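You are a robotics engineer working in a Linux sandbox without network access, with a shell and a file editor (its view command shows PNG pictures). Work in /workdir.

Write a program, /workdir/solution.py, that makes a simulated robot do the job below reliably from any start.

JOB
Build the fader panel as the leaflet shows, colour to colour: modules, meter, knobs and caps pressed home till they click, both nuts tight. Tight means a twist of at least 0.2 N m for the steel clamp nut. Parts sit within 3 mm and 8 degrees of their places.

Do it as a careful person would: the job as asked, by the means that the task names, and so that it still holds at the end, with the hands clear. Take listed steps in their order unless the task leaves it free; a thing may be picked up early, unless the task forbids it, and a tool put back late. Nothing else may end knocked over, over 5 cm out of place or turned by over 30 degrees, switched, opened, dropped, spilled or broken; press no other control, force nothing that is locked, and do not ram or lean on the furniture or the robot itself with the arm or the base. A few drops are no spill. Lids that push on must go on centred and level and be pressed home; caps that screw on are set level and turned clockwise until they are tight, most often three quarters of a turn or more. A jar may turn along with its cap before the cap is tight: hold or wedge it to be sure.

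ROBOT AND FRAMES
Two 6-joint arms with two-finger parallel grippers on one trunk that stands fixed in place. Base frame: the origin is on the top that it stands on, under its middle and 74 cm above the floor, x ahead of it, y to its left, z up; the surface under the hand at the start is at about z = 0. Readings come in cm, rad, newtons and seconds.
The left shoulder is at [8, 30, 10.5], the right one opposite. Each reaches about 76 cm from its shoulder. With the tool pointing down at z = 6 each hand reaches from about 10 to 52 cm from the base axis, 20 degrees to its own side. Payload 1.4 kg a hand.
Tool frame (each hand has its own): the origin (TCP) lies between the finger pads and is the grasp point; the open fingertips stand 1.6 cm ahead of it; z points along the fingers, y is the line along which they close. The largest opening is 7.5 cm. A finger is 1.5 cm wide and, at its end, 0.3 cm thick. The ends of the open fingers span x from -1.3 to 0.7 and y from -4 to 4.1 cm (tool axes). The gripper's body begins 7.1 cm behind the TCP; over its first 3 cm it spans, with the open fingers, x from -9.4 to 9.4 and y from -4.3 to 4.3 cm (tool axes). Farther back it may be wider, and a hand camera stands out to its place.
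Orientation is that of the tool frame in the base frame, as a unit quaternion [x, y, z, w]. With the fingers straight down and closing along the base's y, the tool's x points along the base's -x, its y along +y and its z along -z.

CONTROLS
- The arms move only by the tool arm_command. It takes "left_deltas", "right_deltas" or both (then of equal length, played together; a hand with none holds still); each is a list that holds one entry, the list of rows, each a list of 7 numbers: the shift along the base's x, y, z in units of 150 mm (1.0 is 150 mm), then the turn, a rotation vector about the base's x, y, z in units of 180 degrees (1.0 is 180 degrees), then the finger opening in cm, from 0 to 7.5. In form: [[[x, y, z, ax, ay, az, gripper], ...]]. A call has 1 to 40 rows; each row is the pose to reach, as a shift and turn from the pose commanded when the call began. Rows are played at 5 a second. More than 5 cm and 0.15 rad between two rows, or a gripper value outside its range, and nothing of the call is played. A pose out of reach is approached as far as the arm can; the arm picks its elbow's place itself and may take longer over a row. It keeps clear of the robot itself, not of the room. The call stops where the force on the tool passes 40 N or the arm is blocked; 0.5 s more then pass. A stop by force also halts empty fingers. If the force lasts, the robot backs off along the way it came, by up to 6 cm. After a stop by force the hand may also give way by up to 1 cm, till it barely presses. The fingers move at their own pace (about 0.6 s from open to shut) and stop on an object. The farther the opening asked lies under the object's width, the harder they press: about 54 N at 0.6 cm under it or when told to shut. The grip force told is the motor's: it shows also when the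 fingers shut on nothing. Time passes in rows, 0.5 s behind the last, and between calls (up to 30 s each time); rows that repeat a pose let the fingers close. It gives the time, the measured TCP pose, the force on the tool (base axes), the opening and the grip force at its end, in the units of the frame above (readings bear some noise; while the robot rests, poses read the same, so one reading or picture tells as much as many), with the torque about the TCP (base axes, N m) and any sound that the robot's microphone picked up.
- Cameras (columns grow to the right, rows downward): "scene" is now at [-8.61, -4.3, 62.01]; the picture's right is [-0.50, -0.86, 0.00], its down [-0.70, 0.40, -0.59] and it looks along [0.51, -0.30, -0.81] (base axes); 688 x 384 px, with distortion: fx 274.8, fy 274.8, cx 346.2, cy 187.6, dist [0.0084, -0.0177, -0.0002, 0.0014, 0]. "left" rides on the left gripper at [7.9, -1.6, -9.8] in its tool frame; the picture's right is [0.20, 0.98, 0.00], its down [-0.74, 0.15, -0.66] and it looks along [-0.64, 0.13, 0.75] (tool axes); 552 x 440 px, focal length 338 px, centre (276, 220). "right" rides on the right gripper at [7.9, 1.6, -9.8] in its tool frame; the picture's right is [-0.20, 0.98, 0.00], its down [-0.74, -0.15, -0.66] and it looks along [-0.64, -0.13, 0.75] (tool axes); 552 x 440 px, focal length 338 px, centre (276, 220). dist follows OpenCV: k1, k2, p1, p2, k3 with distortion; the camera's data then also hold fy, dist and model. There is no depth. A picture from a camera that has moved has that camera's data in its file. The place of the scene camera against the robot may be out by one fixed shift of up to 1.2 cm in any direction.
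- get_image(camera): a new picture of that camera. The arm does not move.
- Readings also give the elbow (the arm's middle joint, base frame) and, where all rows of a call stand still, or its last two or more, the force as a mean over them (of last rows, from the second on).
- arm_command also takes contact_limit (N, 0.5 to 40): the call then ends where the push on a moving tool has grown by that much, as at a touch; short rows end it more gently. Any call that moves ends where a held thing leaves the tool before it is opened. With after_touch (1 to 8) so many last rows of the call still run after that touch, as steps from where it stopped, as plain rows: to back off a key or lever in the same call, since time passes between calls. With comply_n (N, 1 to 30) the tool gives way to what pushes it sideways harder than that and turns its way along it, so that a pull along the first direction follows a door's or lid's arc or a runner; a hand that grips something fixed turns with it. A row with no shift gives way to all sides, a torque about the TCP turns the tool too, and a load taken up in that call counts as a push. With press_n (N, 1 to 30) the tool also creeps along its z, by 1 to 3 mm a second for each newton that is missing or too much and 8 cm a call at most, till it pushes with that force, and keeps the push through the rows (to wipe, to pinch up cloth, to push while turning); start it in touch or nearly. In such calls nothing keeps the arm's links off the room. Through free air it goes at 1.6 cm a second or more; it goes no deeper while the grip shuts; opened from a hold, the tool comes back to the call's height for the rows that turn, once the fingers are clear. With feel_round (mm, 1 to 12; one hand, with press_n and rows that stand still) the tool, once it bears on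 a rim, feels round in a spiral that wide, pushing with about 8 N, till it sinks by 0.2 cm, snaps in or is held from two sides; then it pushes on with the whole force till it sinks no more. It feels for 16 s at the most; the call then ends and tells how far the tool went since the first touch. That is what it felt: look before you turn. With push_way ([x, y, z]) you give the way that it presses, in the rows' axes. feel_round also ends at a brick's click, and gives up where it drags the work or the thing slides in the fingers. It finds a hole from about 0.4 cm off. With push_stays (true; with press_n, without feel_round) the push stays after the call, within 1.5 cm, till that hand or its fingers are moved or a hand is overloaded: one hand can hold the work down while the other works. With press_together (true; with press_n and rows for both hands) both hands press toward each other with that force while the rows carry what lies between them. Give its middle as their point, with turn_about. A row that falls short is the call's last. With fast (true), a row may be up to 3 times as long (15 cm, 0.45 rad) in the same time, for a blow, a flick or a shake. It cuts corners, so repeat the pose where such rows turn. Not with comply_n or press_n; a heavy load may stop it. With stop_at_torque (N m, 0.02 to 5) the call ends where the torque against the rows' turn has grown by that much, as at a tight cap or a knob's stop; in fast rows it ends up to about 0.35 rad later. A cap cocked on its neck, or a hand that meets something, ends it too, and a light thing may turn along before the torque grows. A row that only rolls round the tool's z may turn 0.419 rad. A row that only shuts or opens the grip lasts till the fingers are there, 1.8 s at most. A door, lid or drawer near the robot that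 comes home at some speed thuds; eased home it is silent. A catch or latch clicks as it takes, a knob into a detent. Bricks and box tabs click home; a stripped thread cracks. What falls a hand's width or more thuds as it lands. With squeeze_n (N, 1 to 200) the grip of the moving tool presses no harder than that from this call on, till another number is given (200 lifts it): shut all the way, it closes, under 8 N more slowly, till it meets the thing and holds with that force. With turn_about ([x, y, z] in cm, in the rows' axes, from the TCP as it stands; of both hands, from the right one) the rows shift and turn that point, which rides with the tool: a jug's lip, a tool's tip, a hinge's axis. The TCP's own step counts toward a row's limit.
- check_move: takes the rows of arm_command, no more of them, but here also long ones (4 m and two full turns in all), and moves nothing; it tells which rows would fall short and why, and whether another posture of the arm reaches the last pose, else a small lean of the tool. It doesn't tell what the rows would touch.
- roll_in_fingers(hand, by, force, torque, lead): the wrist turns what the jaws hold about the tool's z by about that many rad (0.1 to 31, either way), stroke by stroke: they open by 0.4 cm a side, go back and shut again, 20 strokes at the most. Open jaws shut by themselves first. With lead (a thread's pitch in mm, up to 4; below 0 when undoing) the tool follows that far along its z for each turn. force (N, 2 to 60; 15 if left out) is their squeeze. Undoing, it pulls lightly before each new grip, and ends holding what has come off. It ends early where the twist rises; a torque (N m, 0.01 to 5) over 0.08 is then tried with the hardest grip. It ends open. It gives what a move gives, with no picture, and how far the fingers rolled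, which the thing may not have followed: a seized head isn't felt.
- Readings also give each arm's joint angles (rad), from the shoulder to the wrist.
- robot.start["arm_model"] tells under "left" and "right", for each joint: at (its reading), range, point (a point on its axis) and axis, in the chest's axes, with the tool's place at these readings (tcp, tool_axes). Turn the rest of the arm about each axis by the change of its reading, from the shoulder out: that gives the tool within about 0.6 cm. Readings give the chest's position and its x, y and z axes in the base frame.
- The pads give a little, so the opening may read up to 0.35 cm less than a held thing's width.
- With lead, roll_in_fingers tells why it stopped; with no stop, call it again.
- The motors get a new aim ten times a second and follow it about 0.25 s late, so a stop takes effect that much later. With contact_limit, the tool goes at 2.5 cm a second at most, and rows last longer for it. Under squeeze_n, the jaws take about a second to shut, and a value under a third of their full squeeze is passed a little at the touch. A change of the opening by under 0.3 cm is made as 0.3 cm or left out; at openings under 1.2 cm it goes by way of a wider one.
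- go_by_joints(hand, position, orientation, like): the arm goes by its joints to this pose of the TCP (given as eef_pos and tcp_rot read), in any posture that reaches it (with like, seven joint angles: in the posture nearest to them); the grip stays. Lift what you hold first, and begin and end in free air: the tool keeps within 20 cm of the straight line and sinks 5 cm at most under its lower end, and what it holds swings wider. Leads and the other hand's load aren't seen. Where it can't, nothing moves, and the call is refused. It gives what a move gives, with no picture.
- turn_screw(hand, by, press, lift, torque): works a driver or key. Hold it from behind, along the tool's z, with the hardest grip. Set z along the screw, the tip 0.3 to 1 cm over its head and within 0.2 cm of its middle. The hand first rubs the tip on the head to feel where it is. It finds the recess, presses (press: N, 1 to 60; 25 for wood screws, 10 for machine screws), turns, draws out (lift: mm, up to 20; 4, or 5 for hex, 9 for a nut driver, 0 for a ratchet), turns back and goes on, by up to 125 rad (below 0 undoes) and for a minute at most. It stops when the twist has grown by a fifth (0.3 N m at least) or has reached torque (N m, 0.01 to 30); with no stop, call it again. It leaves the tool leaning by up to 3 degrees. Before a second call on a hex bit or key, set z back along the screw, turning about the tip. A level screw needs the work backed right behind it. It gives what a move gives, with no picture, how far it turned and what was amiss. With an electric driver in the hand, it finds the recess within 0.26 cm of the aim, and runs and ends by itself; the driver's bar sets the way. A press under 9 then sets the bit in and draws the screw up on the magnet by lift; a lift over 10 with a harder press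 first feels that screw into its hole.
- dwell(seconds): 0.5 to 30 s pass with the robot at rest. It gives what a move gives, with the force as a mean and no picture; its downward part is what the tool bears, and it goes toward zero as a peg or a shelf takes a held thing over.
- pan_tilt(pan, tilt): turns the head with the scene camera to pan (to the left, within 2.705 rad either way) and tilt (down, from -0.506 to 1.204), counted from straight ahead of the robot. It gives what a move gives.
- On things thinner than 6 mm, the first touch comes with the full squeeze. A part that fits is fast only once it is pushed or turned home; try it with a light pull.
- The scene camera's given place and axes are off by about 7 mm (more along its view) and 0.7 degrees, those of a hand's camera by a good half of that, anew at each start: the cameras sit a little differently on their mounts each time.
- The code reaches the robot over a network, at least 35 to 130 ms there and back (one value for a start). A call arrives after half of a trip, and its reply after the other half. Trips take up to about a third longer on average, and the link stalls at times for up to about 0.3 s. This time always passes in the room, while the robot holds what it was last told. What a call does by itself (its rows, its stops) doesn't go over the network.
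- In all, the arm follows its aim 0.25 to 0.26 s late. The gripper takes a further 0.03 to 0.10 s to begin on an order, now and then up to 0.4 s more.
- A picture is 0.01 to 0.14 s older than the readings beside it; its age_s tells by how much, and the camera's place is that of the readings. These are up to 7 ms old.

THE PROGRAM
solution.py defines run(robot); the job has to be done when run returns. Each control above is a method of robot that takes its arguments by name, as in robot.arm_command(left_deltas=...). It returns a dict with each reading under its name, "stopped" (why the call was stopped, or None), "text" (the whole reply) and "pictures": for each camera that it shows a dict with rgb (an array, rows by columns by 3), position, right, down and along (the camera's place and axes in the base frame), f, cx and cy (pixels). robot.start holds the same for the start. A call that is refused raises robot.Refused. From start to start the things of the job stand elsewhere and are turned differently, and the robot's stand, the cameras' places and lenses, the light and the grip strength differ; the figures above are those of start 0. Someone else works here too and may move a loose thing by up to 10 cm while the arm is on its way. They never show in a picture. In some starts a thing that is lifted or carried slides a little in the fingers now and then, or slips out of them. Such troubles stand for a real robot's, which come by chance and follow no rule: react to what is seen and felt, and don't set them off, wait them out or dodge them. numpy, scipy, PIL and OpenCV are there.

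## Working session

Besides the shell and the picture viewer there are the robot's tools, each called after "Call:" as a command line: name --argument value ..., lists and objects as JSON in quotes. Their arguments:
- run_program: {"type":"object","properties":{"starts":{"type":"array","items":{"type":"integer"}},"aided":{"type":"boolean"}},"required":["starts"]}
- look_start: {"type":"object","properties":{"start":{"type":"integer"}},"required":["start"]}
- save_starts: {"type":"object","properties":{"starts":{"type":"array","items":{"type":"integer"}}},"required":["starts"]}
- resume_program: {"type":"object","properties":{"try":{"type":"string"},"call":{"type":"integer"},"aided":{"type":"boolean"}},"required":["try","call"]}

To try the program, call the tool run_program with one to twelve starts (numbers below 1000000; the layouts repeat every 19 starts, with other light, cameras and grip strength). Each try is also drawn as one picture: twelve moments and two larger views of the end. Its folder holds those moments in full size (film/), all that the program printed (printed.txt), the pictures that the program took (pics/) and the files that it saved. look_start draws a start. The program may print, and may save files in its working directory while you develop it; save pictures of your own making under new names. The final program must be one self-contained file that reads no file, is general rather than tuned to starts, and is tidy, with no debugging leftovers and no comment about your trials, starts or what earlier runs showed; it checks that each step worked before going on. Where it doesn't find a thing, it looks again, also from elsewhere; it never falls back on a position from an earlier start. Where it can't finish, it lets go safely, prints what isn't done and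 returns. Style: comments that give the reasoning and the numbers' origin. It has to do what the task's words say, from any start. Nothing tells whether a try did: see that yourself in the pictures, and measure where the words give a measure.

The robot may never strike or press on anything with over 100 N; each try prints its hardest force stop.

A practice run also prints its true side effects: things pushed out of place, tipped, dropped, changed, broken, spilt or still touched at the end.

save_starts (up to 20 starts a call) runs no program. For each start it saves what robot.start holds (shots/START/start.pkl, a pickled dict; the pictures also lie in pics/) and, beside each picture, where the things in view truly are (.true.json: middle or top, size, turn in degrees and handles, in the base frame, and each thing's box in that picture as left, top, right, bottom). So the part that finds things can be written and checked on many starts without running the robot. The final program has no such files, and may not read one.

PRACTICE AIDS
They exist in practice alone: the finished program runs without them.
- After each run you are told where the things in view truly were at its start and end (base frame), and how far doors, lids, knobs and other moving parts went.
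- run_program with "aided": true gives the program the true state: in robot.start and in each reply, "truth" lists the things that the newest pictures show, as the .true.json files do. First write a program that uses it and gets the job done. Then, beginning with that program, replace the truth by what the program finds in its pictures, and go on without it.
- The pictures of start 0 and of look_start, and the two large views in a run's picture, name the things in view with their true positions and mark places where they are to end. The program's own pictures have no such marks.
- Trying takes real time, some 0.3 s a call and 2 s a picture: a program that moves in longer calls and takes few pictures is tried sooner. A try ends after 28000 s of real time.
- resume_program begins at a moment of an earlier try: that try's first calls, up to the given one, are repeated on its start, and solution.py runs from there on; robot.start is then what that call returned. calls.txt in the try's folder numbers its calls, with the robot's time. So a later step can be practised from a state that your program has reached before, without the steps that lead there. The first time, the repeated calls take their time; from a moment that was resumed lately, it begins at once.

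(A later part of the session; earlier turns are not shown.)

```bash
cd /workdir; cat src/f_find.py
```

```text
from e_space import *

# ---------------------------------------------------------------------------
# Finding the parts in pictures.
# ---------------------------------------------------------------------------

# Hue as (log R/G, log B/G) less that of the grey table, measured on the parts.
HUES = {"red": (0.93, -0.05), "yellow": (0.21, -1.09), "green": (-0.61, -0.43), "blue": (-0.39, 0.55)}
BOARD_HUE = np.array([-0.17, 0.22])
# The share of each hue that other things have too: the board's wooden edge and its blue top.
DULL = {"red": 0.15, "yellow": 0.3, "green": 0.1, "blue": 0.4}
BLOCKS = 1.8  # the bar is laid out on two little blocks
LEVELS = (0.0, MAT, BLOCKS, DECK, PANEL)  # on which things come to lie


class Thing:
    """A part and where it is. doubt (about 0 to 1) tells how badly pictures and model agreed."""

    def __init__(self, kind, colour, T, flat=True):
        self.kind, self.colour, self.pose, self.flat = kind, colour, T, flat
        self.level = min(LEVELS, key=lambda z: abs(z - apply(T, kind.corners)[:, 2].min()))
        self.shape = kind.shapes[colour]
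        self.doubt, self.seated = 0.0, False
        self.views = []

    def __str__(self):
        return f"{self.colour} {self.kind.name}" if self.colour else self.kind.name

    @property
    def middle(self):
        return apply(self.pose, self.kind.middle)

    @property
    def solids(self):
        return [solid.moved(self.pose) for solid in self.shape.solids]

    def copy(self):
        other = Thing(self.kind, self.colour, self.pose, self.flat)
        other.level = self.level
        return other

    def rested(self):
        """The pose without the little tilt and lift that a fit leaves."""
        up, T = self.pose[2, :3], self.pose
        if self.flat and (self.kind.small or self.upright):
            exact = np.eye(3)[np.argmax(np.abs(up))] * np.sign(up)
            if self.kind.turns == 24 and abs(up[2]) < 0.7:
                exact = unit(up * (1, 1, 0))
            R = T[:3, :3] @ rotation(np.cross(exact, up))
            T = pose(self.middle - R @ self.kind.middle, R)
        lift = apply(T, self.kind.corners)[:, 2].min() - self.level
        return shifted(T, -lift * EZ) if self.kind.small or abs(lift) < 0.35 else T

    @property
    def upright(self):
        return self.pose[2, 2] > 0.9

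    def parallax(self, *views):
        """The angle between two views of it, or 0 unless both are from near by."""
        sights = [view.camera[:3, 3] - self.middle for view in views]
        return angle_between(*sights) * (np.linalg.norm(sights, axis=1).max() < 28)

    @property
    def sure(self):
        """Which way a lying cap points shows only when it is seen from two sides."""
        if self.kind not in CAPS or self.upright and self.flat and self.doubt < 0.25:
            return True
        return any(self.parallax(a, b) > 0.7 for a, b in itertools.combinations(self.views, 2))


def chroma(rgb):
    logs = np.log(rgb + 4)
    return logs[..., ::2] - logs[..., 1:2]


def tint(picture, colour, window=np.s_[:, :]):
    """For each pixel, from 0 for the background to 1 for the colour of a part."""
    hue = np.array(HUES[colour], np.float32)
    c = (chroma(picture.soft[window]) - picture.cast.astype(np.float32)) / (hue @ hue)
    along, across = c @ hue, np.abs(c @ (hue[::-1] * np.float32((1, -1))))
    return np.clip((np.minimum(along, 3 * (along - 2 * across)) - DULL[colour]) / (0.85 - DULL[colour]), 0, 1)


def blobs(mask, least, most=np.inf):
    """(centre, area, outline) in pixels of the mask's patches, their holes filled."""
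    found = []
    for contour in cv2.findContours(mask.astype(np.uint8), cv2.RETR_CCOMP, cv2.CHAIN_APPROX_SIMPLE)[0]:
        area = -cv2.contourArea(contour, oriented=True)
        if area >= 0 and least <= area + 2 * np.sqrt(area) + 1 <= most:
            hull = cv2.convexHull(contour)
            m = cv2.moments(hull)
            centre = np.array([m["m10"], m["m01"]]) / m["m00"] if m["m00"] else hull[:, 0].mean(axis=0)
            found.append((centre, area + 2 * np.sqrt(area) + 1, hull[:, 0].astype(float)))
    return found


def spots(picture, sign, least, most):
    """Middles of compact patches of least to most cm2, lighter (sign 1) or darker than all round them."""
    grey, found = picture.soft.mean(axis=2), []
    for level in np.geomspace(max(8, grey.min()), grey.max(), 18)[1:-1]:
        for centre, area, hull in blobs(sign * grey > sign * level, 3 + 25 * least, 1000 * most):
            size = area * (np.linalg.norm(picture.on_level(centre, 2) - picture.camera[:3, 3]) / picture.focal[0]) ** 2
            if least < size < most and np.ptp(hull, axis=0).max() < 2.2 * np.sqrt(area):
                found.append(centre)
    # A true spot stands out at more than one level.
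    kept = []
    for centre in found:
        near = [c for c in found if np.abs(c - centre).max() < 3]
        if len(near) > 1 and not any(np.abs(c - centre).max() < 4 for c in kept):
            kept.append(np.mean(near, axis=0))
    return kept


def agreement(picture, shape, poses):
    """A quick, rough measure of how well each of many poses puts the shape on edges."""
    some = np.flatnonzero(shape.face1.any(axis=1))
    some = some[np.unique(np.linspace(0, len(some) - 1, 150).astype(int))]
    T = inverse(picture.camera) @ poses
    R = T[:, :3, :3].transpose(0, 2, 1)
    point = shape.point[some] @ R + T[:, None, :3, 3]
    first, second, side = ((vector[some] @ R * point).sum(2) for vector in (shape.face1, shape.face2, shape.side))
    seen = (np.minimum(first, second) < 0) & (side <= 0)
    uv = picture.project(point)
    u, v = np.moveaxis(unit(picture.project(point + 0.01 * shape.along[some] @ R) - uv), 2, 0)
    cos, sin = np.moveaxis(picture.sample(uv, picture.edge_field), 2, 0)
    weight = seen * picture.inside(uv) * shape.weight[some]
    return (weight * (cos * (v * v - u * u) - sin * 2 * u * v - 0.2)).sum(1)


def misfit(picture, thing, T):
    """The area (cm2) in which the picture's colour belies that the thing is at T."""
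    centre = apply(T, thing.kind.mark)
    scale = apply(inverse(picture.camera), centre)[2] / picture.focal[0]
    low = np.maximum(picture.pixel(centre) - 1.9 / scale, 0).astype(int)
    high = np.maximum(picture.pixel(centre) + 1.9 / scale, low + 2).astype(int)
    window = np.s_[low[1]:high[1], low[0]:high[0]]
    seen, light = tint(picture, thing.colour, window), picture.soft[window].max(axis=2)
    if seen.size == 0 or seen.max() < 0.5:
        return 3.0
    eye = apply(inverse(T), picture.camera[:3, 3])[2]
    coats = sorted(thing.shape.paint, key=lambda coat: -abs(coat[0][:, 2].mean() - eye))
    canvas = np.zeros((3 * seen.shape[0], 3 * seen.shape[1]), np.uint8)
    for corners, coat in coats:
        hull = cv2.convexHull(np.rint((picture.pixel(apply(T, corners)) - low) * 48 + 16).astype(np.int32))
        cv2.fillConvexPoly(canvas, hull, 255 * (coat == thing.colour), cv2.LINE_8, 4)
    drawn = cv2.GaussianBlur(cv2.resize(canvas, seen.shape[::-1], interpolation=cv2.INTER_AREA) / 255, (0, 0), 1.1)
    # A face in shadow may lose its colour, and blur spreads the white of a mark.
    lit = np.clip(light / np.percentile(light[seen >= 0.5], 85), 0.3, 1) ** 2
    wrong = np.maximum(seen - drawn - 0.3, 0) + lit * np.maximum(drawn - cv2.dilate(seen, None) - 0.2, 0)
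    return float(wrong.sum() * scale ** 2 / 0.7)


def patches(picture, colour, known=()):
    """Blobs of a colour, less those of the known (corners, colour) pairs."""
    mask = (tint(picture, colour) > 0.5).astype(np.uint8)
    margin = 0.35 * np.array(list(itertools.product((-1, 1), repeat=3)))
    for corners, coat in known:
        local = apply(inverse(picture.camera), (corners[:, None] + margin).reshape(-1, 3))
        if coat == colour and local[:, 2].min() > 2:
            cv2.fillConvexPoly(mask, cv2.convexHull(picture.project(local).astype(np.int32)), 0)
    # The white line across a fader cap must not cut its blob in two.
    size = 2 * int(0.17 * picture.focal[0] / picture.camera[2, 3]) + 5
    mask = cv2.morphologyEx(cv2.morphologyEx(mask, cv2.MORPH_OPEN, np.ones((2, 2))), cv2.MORPH_CLOSE,
                            cv2.getStructuringElement(cv2.MORPH_ELLIPSE, (size, size)))
    return blobs(mask, 15)


def find_console(picture):
    """The console's pose from a picture of the scene camera, or None. Any blob may be one of its colour tabs."""
    picture.cast = np.median(chroma(picture.soft[picture.height // 3::4, ::4]), axis=(0, 1))
    turns, guesses = turned(np.eye(3), 120), []
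    for colour in COLOURS:
        for centre, _, _ in blobs(tint(picture, colour) > 0.4, 12, 400):
            poses = pose(picture.on_level(centre, DECK) - turns @ (-9.4, BAY_Y[colour], DECK), turns)
            score = agreement(picture, CONSOLE, poses)
            guesses.append((score.max(), poses[np.argmax(score)]))
    back, fits = inverse(picture.camera), []
    for _, T in sorted(guesses, key=lambda guess: -guess[0])[:6]:
        fits.append(Fit(picture, CONSOLE, back @ T, spread(back @ T, 0.7, np.array([0.7, 0.7, 2.5]) * DEG)))
    best = max(fits, key=lambda fit: fit.support * (fit.count > 100), default=None)
    if best is None or best.support < 0.4:
        return None
    T = picture.camera @ best.T
    return flat_pose(*picture.on_level(picture.pixel(apply(T, DECK * EZ)), DECK)[:2], 0, yaw_of(T))


def find_leaflet(picture, console):
    """The y bounds, in the console's frame, of all places of the leaflet that the picture allows."""
    middles = np.arange(-15, 9, 0.25)
    score = agreement(picture, leaflet_shape(), console @ pose(np.outer(middles, EY)))
    likely = middles[score > score.max() - 1]
    return likely.min() - 22.3, likely.max() + 22.3


class Bench:
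    """The table with all that is known to be on it."""

    GRID = np.array([(x, y, 0) for x in np.arange(-33, 24, 2.5) for y in np.arange(-50, 52, 2.5)], float)
    AROUND = np.array([(0, 0, 0), EX, EY, -EX, -EY])
    TUMBLED = Rotation.random(700, random_state=0).as_matrix()

    def __init__(self, console, leaflet):
        self.console, self.leaflet, self.room = console, leaflet, room_solids(console, leaflet)
        self.frame = CONSOLE.moved(console)
        self.things, self.leads, self.casts = [], [], {}
        self.built = CONSOLE  # with the parts that are home, in the console's frame
        self.blocks = []  # the space in which the bar's blocks stand
        self.last_seen = {}
        cells = apply(console, self.GRID)
        cells[:, 2] = self.ground(cells) + 1
        self.cells = cells[np.all([s.clearance(cells) > 0.5 for s in self.room[2:] + self.frame.solids], axis=0)]

    def solids(self, but=None):
        return self.frame.solids + [s for t in self.things if t is not but for s in t.solids]

    def seat(self, thing, T):
        """Notes that a thing is home, or with None that it isn't after all."""
        self.things = [t for t in self.things if t is not thing] + [thing] * (T is not None)
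        thing.pose, thing.seated, thing.views = T, T is not None, []
        self.rebuild()

    def rebuild(self):
        # A nut's height is what has to be measured, so it only counts as hiding things.
        shapes = [(t.kind, t.shape.moved(inverse(self.console) @ t.pose)) for t in self.things if t.seated]
        self.built = Shape.joined([CONSOLE] + [shape for kind, shape in shapes if kind is not NUT])
        self.built.solids += [solid for kind, shape in shapes if kind is NUT for solid in shape.solids]

    def ground(self, points):
        """The height of table or board under points."""
        x, y, _ = np.moveaxis(apply(inverse(self.console), points), -1, 0)
        return MAT * ((x > BOARD[0]) & (x < BOARD[1]) & (y > BOARD[2]) & (y < BOARD[3]))

    def levels(self, picture, pixel, height):
        """The surfaces on which a thing may lie if this pixel shows a point that far above it."""
        found = [z for z in (0.0, MAT) if z in self.ground(picture.on_level(pixel, z + height) + 0.8 * self.AROUND)]
        for z in (DECK, PANEL):
            x, y, _ = apply(inverse(self.console), picture.on_level(pixel, z + height))
            if abs(x) < 10.5 and abs(y + 3) < 14.5:
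                found.append(z)
        return found

    def balance(self, picture):
        """Takes the picture's colour cast from the bare table and board."""
        points = apply(self.console, self.GRID)
        points[:, 2] = self.ground(points)
        points = points[picture.shows(points + 0.3 * EZ, self.room[2:] + self.solids())]
        if len(points) > 12:
            hues = chroma(picture.sample(picture.pixel(points)[None])[0])
            self.casts[picture.name] = np.median(hues - np.outer(points[:, 2] / MAT, BOARD_HUE), axis=0)
        picture.cast = self.casts.get(picture.name, np.zeros(2))

    def screens(self, picture, but=None):
        """The known solids, in the camera's frame."""
        back = inverse(picture.camera)
        return [solid.moved(back) for solid in self.room[1:2] + self.solids(but)]

    def judge(self, picture, thing, screens, shift=0.3, twist=8 * DEG):
        """Fits a thing to a picture, which sets its pose and doubt; False if too little of it is in view."""
        back, sight = inverse(picture.camera), thing.middle - picture.camera[:3, 3]
        distance, tilt = np.linalg.norm(sight), (0.5 if thing.flat else 12) * DEG
        height = max(0.12 if thing.flat else 0.2, 0.006 * distance)
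        covariance = spread(back @ pose(thing.middle), (shift, shift, height), (tilt, tilt, twist))
        fit = Fit(picture, thing.shape, back @ thing.rested(), covariance, screens)
        if fit.count < max(15, 0.35 * len(Edges(picture, thing.shape, fit.T, anywhere=True))):
            return False
        thing.pose, thing.fit = thing.kind.plain(picture.camera @ fit.T), fit
        # Of two that fit alike, the more usual way of lying is to win.
        over = thing.kind is not NUT and thing.pose[2, 2] < -0.5
        rarity = 0.2 if not thing.flat else 0 if thing.upright else 0.18 if over else 0.06
        thing.doubt = 1 - fit.support + 0.01 * fit.strain ** 2 + rarity
        if thing.kind in CAPS:
            thing.doubt += misfit(picture, thing, thing.pose) - 0.4 * (1 - fit.support)
        if distance > 22:
            # From afar, the level that it lies on tells more about its distance than its size does.
            sunk = thing.pose[2, 3] - thing.rested()[2, 3]
            thing.pose = shifted(thing.pose, -sight * sunk / min(sight[2], -0.3 * distance))
        if thing.kind.small and thing.level <= MAT:
            thing.doubt += min(0.3, 0.5 * self.absurdity(thing))
        return True

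    def absurdity(self, thing):
        """By how much (cm), beyond the usual error, a small part is in the board or lacks its support."""
        board = self.room[1]
        if thing.level == MAT:
            beyond = board.clearance(thing.middle * (1, 1, 0))
            return max(0.0, beyond - 0.2) + 0.3 * (not thing.flat)
        gap_ = board.clearance(apply(thing.pose, thing.shape.point)).min()
        return max(0.0, -gap_ - 0.2) + max(0.0, gap_ - 0.4) * (not thing.flat)

    def identify(self, picture, pixel, kinds, colour, screens):
        """Things, the likeliest first, whose mark the pixel may show: upright, lying or leaning."""
        found = []
        for stage, enough in enumerate((0.22, 0.3, 0)):
            for kind in kinds:
                steps = 48 if kind.small else 180
                groups = ([turned(np.eye(3), 1 if kind.turns == 24 else steps)],
                          [turned(R, steps) for R in kind.rests[1:]], [self.TUMBLED] * kind.small)[stage]
                for turns in groups:
                    for T in self.guesses(picture, pixel, kind, colour, turns, 1 + (stage > 0)):
                        thing = Thing(kind, colour, T, flat=stage < 2)
                        if self.judge(picture, thing, screens, 0.2, (5 if kind.small else 2) * DEG):
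                            found.append(thing)
            found.sort(key=lambda t: t.doubt)
            if found and found[0].doubt < enough:
                break
        return found

    def guesses(self, picture, pixel, kind, colour, turns, count):
        """The best few poses with one of these rotations, on each surface that may be meant."""
        marks = turns @ kind.mark
        if kind is NUT:
            # Its mark is that end of its hole which faces the camera.
            marks[turns[:, :, 2] @ (picture.on_level(pixel, 0) - picture.camera[:3, 3]) > 0] = 0
        heights = marks[:, 2] - (kind.corners @ turns[:, 2].T).min(axis=0)
        # A blob's middle is not quite the mark.
        jitter = np.r_[[(0, 0, 0)], 0.3 * turned(np.eye(3), 6)[:, 0]][:7 if len(turns) < 100 else 1]
        for level in [BLOCKS] * (kind is BAR) + self.levels(picture, pixel, heights.mean()):
            origins = picture.on_level(pixel, level + heights) - marks
            poses = pose(origins + jitter[:, None], turns).reshape(-1, 4, 4)
            score = agreement(picture, kind.shapes[colour], poses)
            for _ in range(count):
                if score.max() > -np.inf:
                    best = poses[np.argmax(score)]
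                    score[poses[:, :3, 2] @ best[:3, 2] > 0.8] = -np.inf
                    yield best

    # -- Keeping track --------------------------------------------------------

    def all_of(self, kind, colour=None):
        return sorted((t for t in self.things if t.kind is kind and t.colour == colour), key=lambda t: t.doubt)

    def forget(self, thing):
        self.things.remove(thing)
        self.last_seen[thing.kind, thing.colour] = thing.middle

    def loose(self):
        return [thing for thing in self.things if not thing.seated]

    def clear_view(self, picture, points, but=None, far=48):
        """Whether points on the table are near and in plain sight."""
        return (np.linalg.norm(points[0] - picture.camera[:3, 3]) < far
                and picture.shows(points, self.room[1:] + self.solids(but)).all())

    def notice(self, picture):
        """Brings what is known up to date with a picture."""
        self.balance(picture)
        self.leads = [lead for lead in self.leads if not self.clear_view(picture, lead[0] + 1.5 * self.AROUND, far=25)]
        for thing in [t for t in self.things if not t.seated and t.kind not in CAPS]:
            self.check(picture, thing)
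        for colour in COLOURS:
            if not self.all_of(MODULE, colour):
                self.seek(picture, [centre for centre, _, _ in patches(picture, colour, self.frame.paint)], MODULE, colour)
        if not self.all_of(METER):
            self.seek(picture, spots(picture, 1, 8, 35), METER)
        enough = self.all_of(BAR) and sum(nut.doubt < 0.25 for nut in self.all_of(NUT)) >= 2
        dots = [] if enough else spots(picture, -1, 0.08, 0.6)
        if not self.all_of(BAR):
            self.seek(picture, dots, BAR)
        for colour in COLOURS:
            self.notice_caps(picture, colour)
        self.seek(picture, dots, NUT)
        for nut in self.all_of(NUT):
            if picture in nut.views and nut.flat and abs(nut.pose[2, 2]) > 0.9:
                self.tell_way_up(picture, nut)
        # Two things can't be in one place. A cap's colour is better proof than a nut's edges.
        kept = []
        for thing in sorted(self.things, key=lambda t: (t.kind.small, t.kind is NUT, picture not in t.views, t.doubt)):
            if thing.seated or not any(np.linalg.norm(thing.middle - t.middle) < (1.9 if thing.kind is NUT else 1.15)
                                       or min(s.clearance(thing.middle) for s in t.solids) < 0 for t in kept):
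                kept.append(thing)
        self.things = kept

    def check(self, picture, thing):
        """Follows a known thing, or forgets it if the picture shows that it is gone."""
        core = apply(thing.pose, (thing.kind.middle + thing.kind.mark) / 2)
        if np.linalg.norm(core - picture.camera[:3, 3]) > 42 or not picture.inside(picture.pixel(core), -60):
            return
        trial = thing.copy()
        if self.judge(picture, trial, self.screens(picture, thing), 0.35, (8 if thing.kind.small else 1.5) * DEG):
            if trial.doubt < (0.4 if thing.flat else 0.65):
                thing.pose, thing.doubt, thing.fit = trial.pose, trial.doubt, trial.fit
                thing.views = [picture]
            elif (thing.kind.small or trial.doubt > thing.kind.limit + 0.1) and self.clear_view(picture, core[None] + EZ, thing):
                self.forget(thing)

    def tell_way_up(self, picture, nut):
        """Upside down, a nut's outline fits nearly as well, but its hole is out of place."""
        def merit(thing):
            in_hole = np.linalg.norm(thing.shape.point[thing.fit.edges.index, :2], axis=1) < 0.35
            return thing.fit.support + 0.5 * thing.fit.found[in_hole].sum() / max(in_hole.sum(), 1)

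        other = nut.copy()
        other.pose = nut.pose @ NUT_OVER
        if self.judge(picture, other, self.screens(picture, nut)) and merit(other) > merit(nut) + 0.05:
            nut.pose, nut.doubt, nut.fit = other.pose, other.doubt, other.fit

    def seek(self, picture, pixels, kind, colour=None):
        """Adds the things of a kind whose mark is at one of the pixels."""
        for pixel in pixels:
            point = picture.on_level(pixel, kind.mark[2])
            if not self.clear_view(picture, point[None] + 0.3 * EZ):
                continue
            found = self.identify(picture, pixel, [kind], colour, self.screens(picture))
            if not found or found[0].doubt > kind.limit + 0.1:
                continue
            thing = found[0]
            near = np.linalg.norm(point - picture.camera[:3, 3]) < 25
            if thing.doubt > (kind.limit - 0.07 if near else 0.33):
                self.leads += [(thing.middle, colour or kind)] * (not near)
                continue
            thing.views = [picture]
            self.things.append(thing)
            if kind is BAR and thing.level == BLOCKS and not self.blocks:
                self.blocks = [box_solid((-1.3, -11, -BLOCKS), (1.3, 11, -0.1)).moved(thing.rested())]
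            if kind is not NUT:
                # Its markings may have been taken for small parts before.
                self.things = [t for t in self.things if t.seated or not t.kind.small or not t.views
                               or t.views[0].shows(t.middle[None], thing.solids)[0]]
                return

    def notice_caps(self, picture, colour):
        known = self.frame.paint + [(apply(t.pose, corners), coat) for t in self.things
                                    if t.seated or t.kind is MODULE for corners, coat in t.shape.paint]
        loose = [t for t in self.things if t.kind in CAPS and t.colour == colour and not t.seated]
        for centre, area, outline in patches(picture, colour, known):
            point = picture.on_level(centre, 1.5)
            scale = apply(inverse(picture.camera), point)[2] / picture.focal[0]
            old = next((t for t in loose if np.linalg.norm(picture.pixel(t.middle) - centre) * scale < 1.3), None)
            if old:
                loose.remove(old)
            if not 0.3 < area * scale ** 2 < 16 or not picture.shows(point[None], self.room[2:], 0.3)[0]:
                continue
            rim = picture.on_level(outline + 3 * unit(outline - centre), 2.5)
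            # To tell what it is takes all of its outline; to follow it, most of that will do.
            whole = picture.shows(rim, self.room[2:]).mean() > (0.65 if old else 0.99) and scale * picture.focal[0] < 45
            if not (whole and self.weigh(picture, centre, colour, old)) and not old and scale * picture.focal[0] < 60:
                self.leads.append((point, colour))
        for thing in loose:
            if self.clear_view(picture, thing.middle + 0.7 * EZ + 0.8 * self.AROUND, thing, 40):
                self.forget(thing)

    def weigh(self, picture, pixel, colour, old):
        """Decides what cap a blob is, by this picture and the earlier ones of it."""
        screens = self.screens(picture, old)
        found, views = [], [picture]
        if old:
            trial = old.copy()
            if self.judge(picture, trial, screens, 0.35):
                found = [trial]
                if np.linalg.norm(trial.middle - old.middle) < 1.0:
                    views += sorted(old.views, key=lambda view: -old.parallax(view, picture))[:2]
        if not (found and old.sure and found[0].doubt < 0.25):
            found = sorted(found + self.identify(picture, pixel, CAPS, colour, screens), key=lambda t: t.doubt)[:5]
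            for thing in found:
                doubts, weights = [thing.doubt], [np.linalg.norm(thing.middle - picture.camera[:3, 3]) ** -2]
                for view in views[1:]:
                    trial = thing.copy()
                    doubts.append(min(0.8, trial.doubt) if self.judge(view, trial, self.screens(view, old)) else 0.5)
                    weights.append(np.linalg.norm(thing.middle - view.camera[:3, 3]) ** -2)
                thing.doubt = np.average(doubts, weights=weights)
        best = min(found, key=lambda t: t.doubt, default=None)
        if best is None or best.doubt > best.kind.limit:
            return False
        if old:
            old.__dict__.update(best.__dict__)
        else:
            self.things.append(best)
        (old or best).views = views
        return True
```

```bash
cd /workdir; cat src/g_grasp.py
```

```text
from f_find import *

# ---------------------------------------------------------------------------
# Which arm takes a part, how, and where it goes next.
# Costs are in rough units of risk: 1 is a noticeably worse grip or posture.
# ---------------------------------------------------------------------------

PITCHES = np.arange(-36, 37, 6) * DEG  # beyond this the gripper's body comes down on the table
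CANTS = np.array([0, 12, -12, 24, -24]) * DEG  # beyond this the upper finger misses even a knob
SKEWS = np.array([0, 14, -14, 28, -28]) * DEG
RELEASE = 0.9  # how much wider than a part the fingers open to let go of it
LOOK = 4.0  # from this far behind the grip, the fingers no longer hide the part


class Move:
    """An arm takes a thing from the tool pose pick, with the fingers that far open.

    It comes from the readings hover along down. held is the thing's pose once the pads have squared it.
    """

    def __init__(self, arm, pick, held, hover, down, width, opening, cost):
        self.arm, self.pick, self.held, self.hover, self.down = arm, pick, held, hover, down
        self.width, self.opening, self.cost, self.direct = width, opening, cost, True


def strain(arm, poses, rise):
    """The cost of coming near the joints' ends at these poses or that far above them; infinite beyond reach."""
    low, high = (arm.model.rough_readings(T) for T in (poses, shifted(poses, rise * EZ)))
    leeway = np.minimum(arm.chain.leeway(low), arm.chain.leeway(high))
    return np.where(leeway > 0.045, 6 * np.maximum(0.2 - leeway, 0) + 12 * arm.chain.overbend(high), np.inf)


def cheapest(costs, most):
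    """The indices of the lowest finite costs, in their order."""
    order = np.argsort(costs, axis=None)[:most]
    return zip(*np.unravel_index(order[np.isfinite(costs.flat[order])], costs.shape))


def fallen(thing, T, level):
    """A part as it comes to lie when it is let go at T: on the face that is lowest."""
    kind, up = thing.kind, T[2, :3]
    R = T[:3, :3] @ rotation(unit(np.cross(np.eye(3)[np.argmax(np.abs(up))] * np.sign(up), up))
                             * np.arccos(min(1.0, np.abs(up).max())))
    T = pose(apply(T, kind.middle) - R @ kind.middle, R)
    return Thing(kind, thing.colour, shifted(T, (level - apply(T, kind.corners)[:, 2].min()) * EZ))


class Picks:
    """The tool poses from which the fingers can take a thing as it lies.

    The hand may pitch about the line along which it closes. With a cant it also leans along
    that line, away from the robot's own body, and tips a small part as it closes. As a last
    resort it takes a part by an end, or comes skewed about the vertical and turns it with the pads.
    """

    def __init__(self, thing, obstacles, failed=(), cants=(0,), last_resort=False):
        self.thing, self.obstacles = thing, obstacles
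        self.failed = [move for move in failed if np.linalg.norm(move.pick[:3, 3] - thing.middle) < 3]
        self.fitting = {}
        self.own = None if thing.kind.small else Obstacles(thing.solids)
        kind, T = thing.kind, thing.pose
        corners = apply(T, kind.corners)
        asides = (0, 0.35, -0.35) + (0.7, -0.7) * last_resort
        skews = SKEWS if last_resort and (kind.turns < 24 or abs(T[2, 2]) < 0.9) else (0,)
        pitch, aside, short = (v.ravel() for v in np.meshgrid(PITCHES, asides, (0, 0.3, 0.7)))
        poses, grabs, costs, self.ways = [np.zeros((0, 4, 4))], [np.zeros((0, 4, 4))], [[]], []
        for (point, axis, width), side, cant, skew in itertools.product(kind.grips, (1, -1), cants, skews):
            middle, y = apply(T, point), side * T[:3, :3] @ axis
            if abs(y[2]) > (0.1 if kind.turns == 24 and axis[2] == 0 else 0.3 if cant else 0.6):
                continue
            # Across its length, a part would jam between the pads by its corners instead of turning.
            if skew and np.ptp(corners @ unit(np.cross(y, EZ))) < width - 0.15:
                continue
            # The fingertips' lower corner stays 0.25 cm above the thing's underside.
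            depth = ((corners - middle) @ unit(y * y[2] - EZ)).max() - 0.25
            depth = min(kind.bite, depth - (width / 2 + 0.7) * abs(np.sin(cant))) - short
            tipping = pose(middle, rotation(skew * EZ) @ rotation(cant * unit(np.cross(y, EZ)))) @ pose(-middle)
            y = tipping[:3, :3] @ y
            down = unit(y * y[2] - EZ)
            z = np.outer(np.cos(pitch), down) + np.outer(np.sin(pitch), np.cross(y, down))
            R = np.stack([np.cross(y, z), np.broadcast_to(y, z.shape), z], axis=-1)
            bite = (depth - np.maximum(*((x - aside) * -np.sin(pitch) for x in (0.73, -0.54)))) / np.cos(pitch)
            held_at = np.c_[aside, 0 * aside, TIP - bite]
            enough = bite > -0.3
            poses.append(pose(middle - (R @ held_at[..., None])[..., 0], R)[enough])
            grabs.append(inverse(tipping @ T) @ poses[-1])  # the tool in the thing's frame
            costs.append((2 * np.abs(aside) + 2 * short + 3 * np.maximum(0.3 - bite, 0) + 3 * abs(y[2])
                          + 2 * abs(cant) + 3 * abs(skew)
                          + 0.3 * (axis is not kind.grips[0][1] and kind.turns < 4) + 0.3 * abs(point[1]))[enough])
            self.ways += [(down, width, (width + 1.4 * abs(np.sin(skew))) / np.cos(skew))] * enough.sum()
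        self.poses, self.grabs, self.costs = (np.concatenate(part) for part in (poses, grabs, costs))

    def turn_to(self, T):
        """0 for the poses that are turned like T, up to 2 for those that are turned right round."""
        return np.abs(3 - np.einsum("nij,ij->n", self.poses[:, :3, :3], T[:3, :3])) / 2

    def cost_for(self, arm):
        cost = self.costs + strain(arm, self.poses, 2.0)
        some = np.isfinite(cost)
        if some.any():
            room = guard_room(arm.chain, arm.model.rough_readings(self.poses[some]), 3.0)
            # The command leads the tool by some millimetres, and the guard is known to a few more.
            cost[some] += np.where(room > 0, 0.4 * np.maximum(2.5 - room, 0) + 5 * np.maximum(1.2 - room, 0), np.inf)
        # A plan should stay the same when it is made anew on the way, but not when it has failed.
        return cost + 0.25 * np.sqrt(self.turn_to(arm.tool)) + sum(
            1.2 * np.exp(-self.turn_to(move.pick) / 0.08) for move in self.failed if move.arm is arm)

    def fit(self, i):
        """(opening, added cost) with which the fingers get round the thing, or None."""
        if i not in self.fitting:
            T, self.fitting[i] = self.poses[i], None
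            for spare, margin, cost in ((1.6, 0.4, 0), (1.1, 0.2, 0.4), (0.7, 0.05, 1.2)):
                opening = min(OPEN, self.ways[i][2] + spare)
                if self.obstacles.admit(T, opening, margin) and (not self.own or self.own.admit(T, opening, 0)):
                    self.fitting[i] = opening, cost
                    break
        return self.fitting[i]

    def move(self, arm, i, cost):
        """The move for one of the poses, if the arm gets there."""
        T, (down, width, _), fit = self.poses[i], self.ways[i], self.fit(i)
        q = fit and arm.reaches(T, 0.03)
        if q is None or self.obstacles.room(arm, q, fit[0]) <= 0:
            return None
        options = []
        # Near the robot's own body there is more room along the fingers than straight above.
        for way in (down, T[:3, 2]):
            hover = arm.reaches(shifted(T, -LOOK * way), 0.03)
            if hover is None or arm.chain.overbend(hover) > 0:
                hover = raised(arm, q, LOOK, -way)
            options.append((min(self.obstacles.room(arm, hover, fit[0]), 1.5), hover, way))
        room, hover, down = max(options, key=lambda option: option[0])
        if room < 0.3 or hover is q:
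            return None
        return Move(arm, T, T @ inverse(self.grabs[i]), hover, down, width, fit[0], cost + fit[1] + 1.5 - room)


class Planner:
    def __init__(self, bench, arms):
        self.bench, self.arms, self.failed = bench, arms, []

    def obstacles(self, but=None):
        return Obstacles(self.bench.room + self.bench.blocks + self.bench.solids(but))

    @staticmethod
    def home_costs(arm, kind, grabs, home):
        """For each grab (the tool in the part's frame) and each of the part's like turns: tool pose and cost."""
        places = home @ kind.spins @ grabs[:, None]
        lean = np.arccos(np.clip(-grabs[:, 2, 2], -1, 1))
        cost = np.where(lean < 27 * DEG, (lean / (14 * DEG)) ** 2, np.inf)
        cost = np.repeat(cost[:, None], kind.turns, axis=1)
        some = np.isfinite(cost[:, 0])
        cost[some] += strain(arm, places[some], kind.brim - kind.seat + 0.6)
        return places, cost

    def way_home(self, arm, home):
        """The pose at home in which the held thing is best put in, or None."""
        thing = arm.load.thing
        places, costs = self.home_costs(arm, thing.kind, inverse(arm.load.hold)[None], home)
        obstacles = self.obstacles()
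        for _, k in cheapest(costs, 24):
            if obstacles.admit(shifted(places[0, k], 0.15 * EZ), arm.opening + RELEASE, 0.1):
                return home @ thing.kind.spins[k]
        return None

    def direct(self, picks, home):
        """The best move that takes a thing straight home, or None."""
        kind, best = picks.thing.kind, None
        for arm in self.arms:
            first = picks.cost_for(arm)
            some = np.flatnonzero(np.isfinite(first))
            places, costs = self.home_costs(arm, kind, picks.grabs[some], home)
            costs += first[some, None]
            for i, in cheapest(costs.min(axis=1), 200):
                if best and costs[i].min() >= best.cost:
                    break
                width = picks.ways[some[i]][1]
                cost = picks.fit(some[i]) and next((costs[i, k] for k, in cheapest(costs[i], 8)
                                                    if picks.obstacles.admit(places[i, k], width + RELEASE, 0.15)), None)
                move = cost is not None and picks.move(arm, some[i], cost)
                if move and (not best or move.cost < best.cost):
                    best = move
        return best

    @staticmethod
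    def set_down_costs(kind, grabs):
        """For each grab and each pitch of the tool: the cost of letting go of the part like that."""
        ups = np.array([tool_pose(np.zeros(3), 0, pitch)[2, :3] for pitch in PITCHES])
        tilt = np.arccos(np.clip(grabs[:, 2, :3] @ ups.T, -1, 1))
        # Up to 33 degrees a part falls upright; with more it is only a step on the way.
        askew = np.abs(tilt - np.pi / 2 * np.rint(tilt / (np.pi / 2)))
        return (np.where(askew < 33 * DEG, (askew / (18 * DEG)) ** 2, np.inf) + (PITCHES / (30 * DEG)) ** 2
                + 8 * np.rint(tilt / (np.pi / 2)))

    def spots(self, thing, home, obstacles):
        """Free places on board and table, and the cost of each: they should be handy for the arm nearest home."""
        points = apply(self.bench.console, self.bench.GRID[self.bench.GRID[:, 0] > -22])
        points[:, 2] = self.bench.ground(points)
        level = np.ptp(self.bench.ground(points[:, None] + 2.5 * self.bench.AROUND), axis=1) == 0
        room = np.min([solid.clearance(points + 0.4 * EZ) for solid in obstacles.solids[2:]], axis=0)
        radius = min((np.linalg.norm((points - arm.chain.foot)[:, :2], axis=1) for arm in self.arms),
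                     key=lambda r: r[np.argmin(np.linalg.norm(points - home[:3, 3], axis=1))])
        cost = (0.1 * np.maximum(np.abs(radius - 31) - 5, 0) + 0.4 * np.maximum(6 - room, 0)
                + 0.01 * np.linalg.norm(points - thing.middle, axis=1))
        free = level & (room > 3.5)
        return points[free], cost[free]

    def set_down(self, arm, thing, grab, width, home):
        """(cost, tool pose) for laying a held thing down where it can be taken better; None if there is no place."""
        kind, obstacles = thing.kind, self.obstacles(thing)
        spots, spot_costs = self.spots(thing, home, obstacles)
        pitch_costs = self.set_down_costs(kind, grab[None])[0]
        tools, costs = [], []
        for j, in cheapest(pitch_costs, 3):
            R = turned(tool_pose(np.zeros(3), 0, PITCHES[j])[:3, :3], 18)
            middle = R @ apply(inverse(grab), kind.middle)
            middle[:, 2] = (apply(inverse(grab), kind.corners) @ R[0, 2]).min()
            tools.append(pose(spots[:, None] - middle, R))
            costs.append(pitch_costs[j] + spot_costs[:, None] + strain(arm, tools[-1], 2.0)
                         + np.where(guard_room(arm.chain, arm.model.rough_readings(tools[-1]).reshape(-1, 6), 4.0) > 3,
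                                    0, np.inf).reshape(len(spots), -1))
        if not costs:
            return None
        # A little chance keeps the candidates from being all alike.
        tools, costs = np.array(tools), np.array(costs)
        others, found, trials = Obstacles(obstacles.solids[2:]), [], 0
        for index in cheapest(costs + np.random.default_rng(0).random(costs.shape), 1500):
            T = tools[index] @ inverse(grab)
            points = apply(T, kind.points)
            if (np.ptp(self.bench.ground(points)) > 0 or others.clearance(points) < 1.2
                    or not obstacles.admit(shifted(tools[index], 0.1 * EZ), width + RELEASE, 0.5)):
                continue
            lying = fallen(thing, T, spots[index[1], 2])
            onward = self.direct(Picks(lying, obstacles), home) if lying.upright else None
            found.append((costs[index] + (onward.cost if onward else 8 + spot_costs[index[1]]), tools[index]))
            trials += 4 if onward or not lying.upright else 1
            if trials >= 24:
                break
        return min(found, key=lambda f: f[0], default=None)

    def plan(self, thing, home):
        """The best move with a thing, or None."""
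        body = [np.zeros(3)] + [arm.chain.foot for arm in self.arms]
        cramped = thing.kind.small and np.linalg.norm((body - thing.middle)[:, :2], axis=1).min() < 13
        picks = functools.partial(Picks, thing, self.obstacles(thing), self.failed)
        best = self.choose(picks(CANTS if cramped else (0,)), home)
        if thing.kind.small and (best is None or best.cost > 15):
            best = self.choose(picks(CANTS, last_resort=True), home) or best
        return best

    def choose(self, picks, home):
        """The best of the picks: straight home, or else to a place from where the thing gets there."""
        thing = picks.thing
        best = self.direct(picks, home)
        for arm in self.arms:
            later = self.set_down_costs(thing.kind, picks.grabs).min(axis=1, initial=np.inf)
            first, tried = picks.cost_for(arm) + 3.5, []  # a second handling has its own risk
            for i, in cheapest(first + later, 2500):
                if len(tried) == 3 or best and first[i] + later[i] >= best.cost:
                    break
                if any(np.abs(picks.poses[i, :3, :3] - R).max() < 0.08 for R in tried):
                    continue
                move = picks.move(arm, i, first[i])
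                if move:
                    tried.append(move.pick[:3, :3])
                    rest = self.set_down(arm, thing, picks.grabs[i], move.width, home)
                    move.cost, move.direct = move.cost + (rest[0] if rest else np.inf), False
                    if rest and (not best or move.cost < best.cost):
                        best = move
        return best
```

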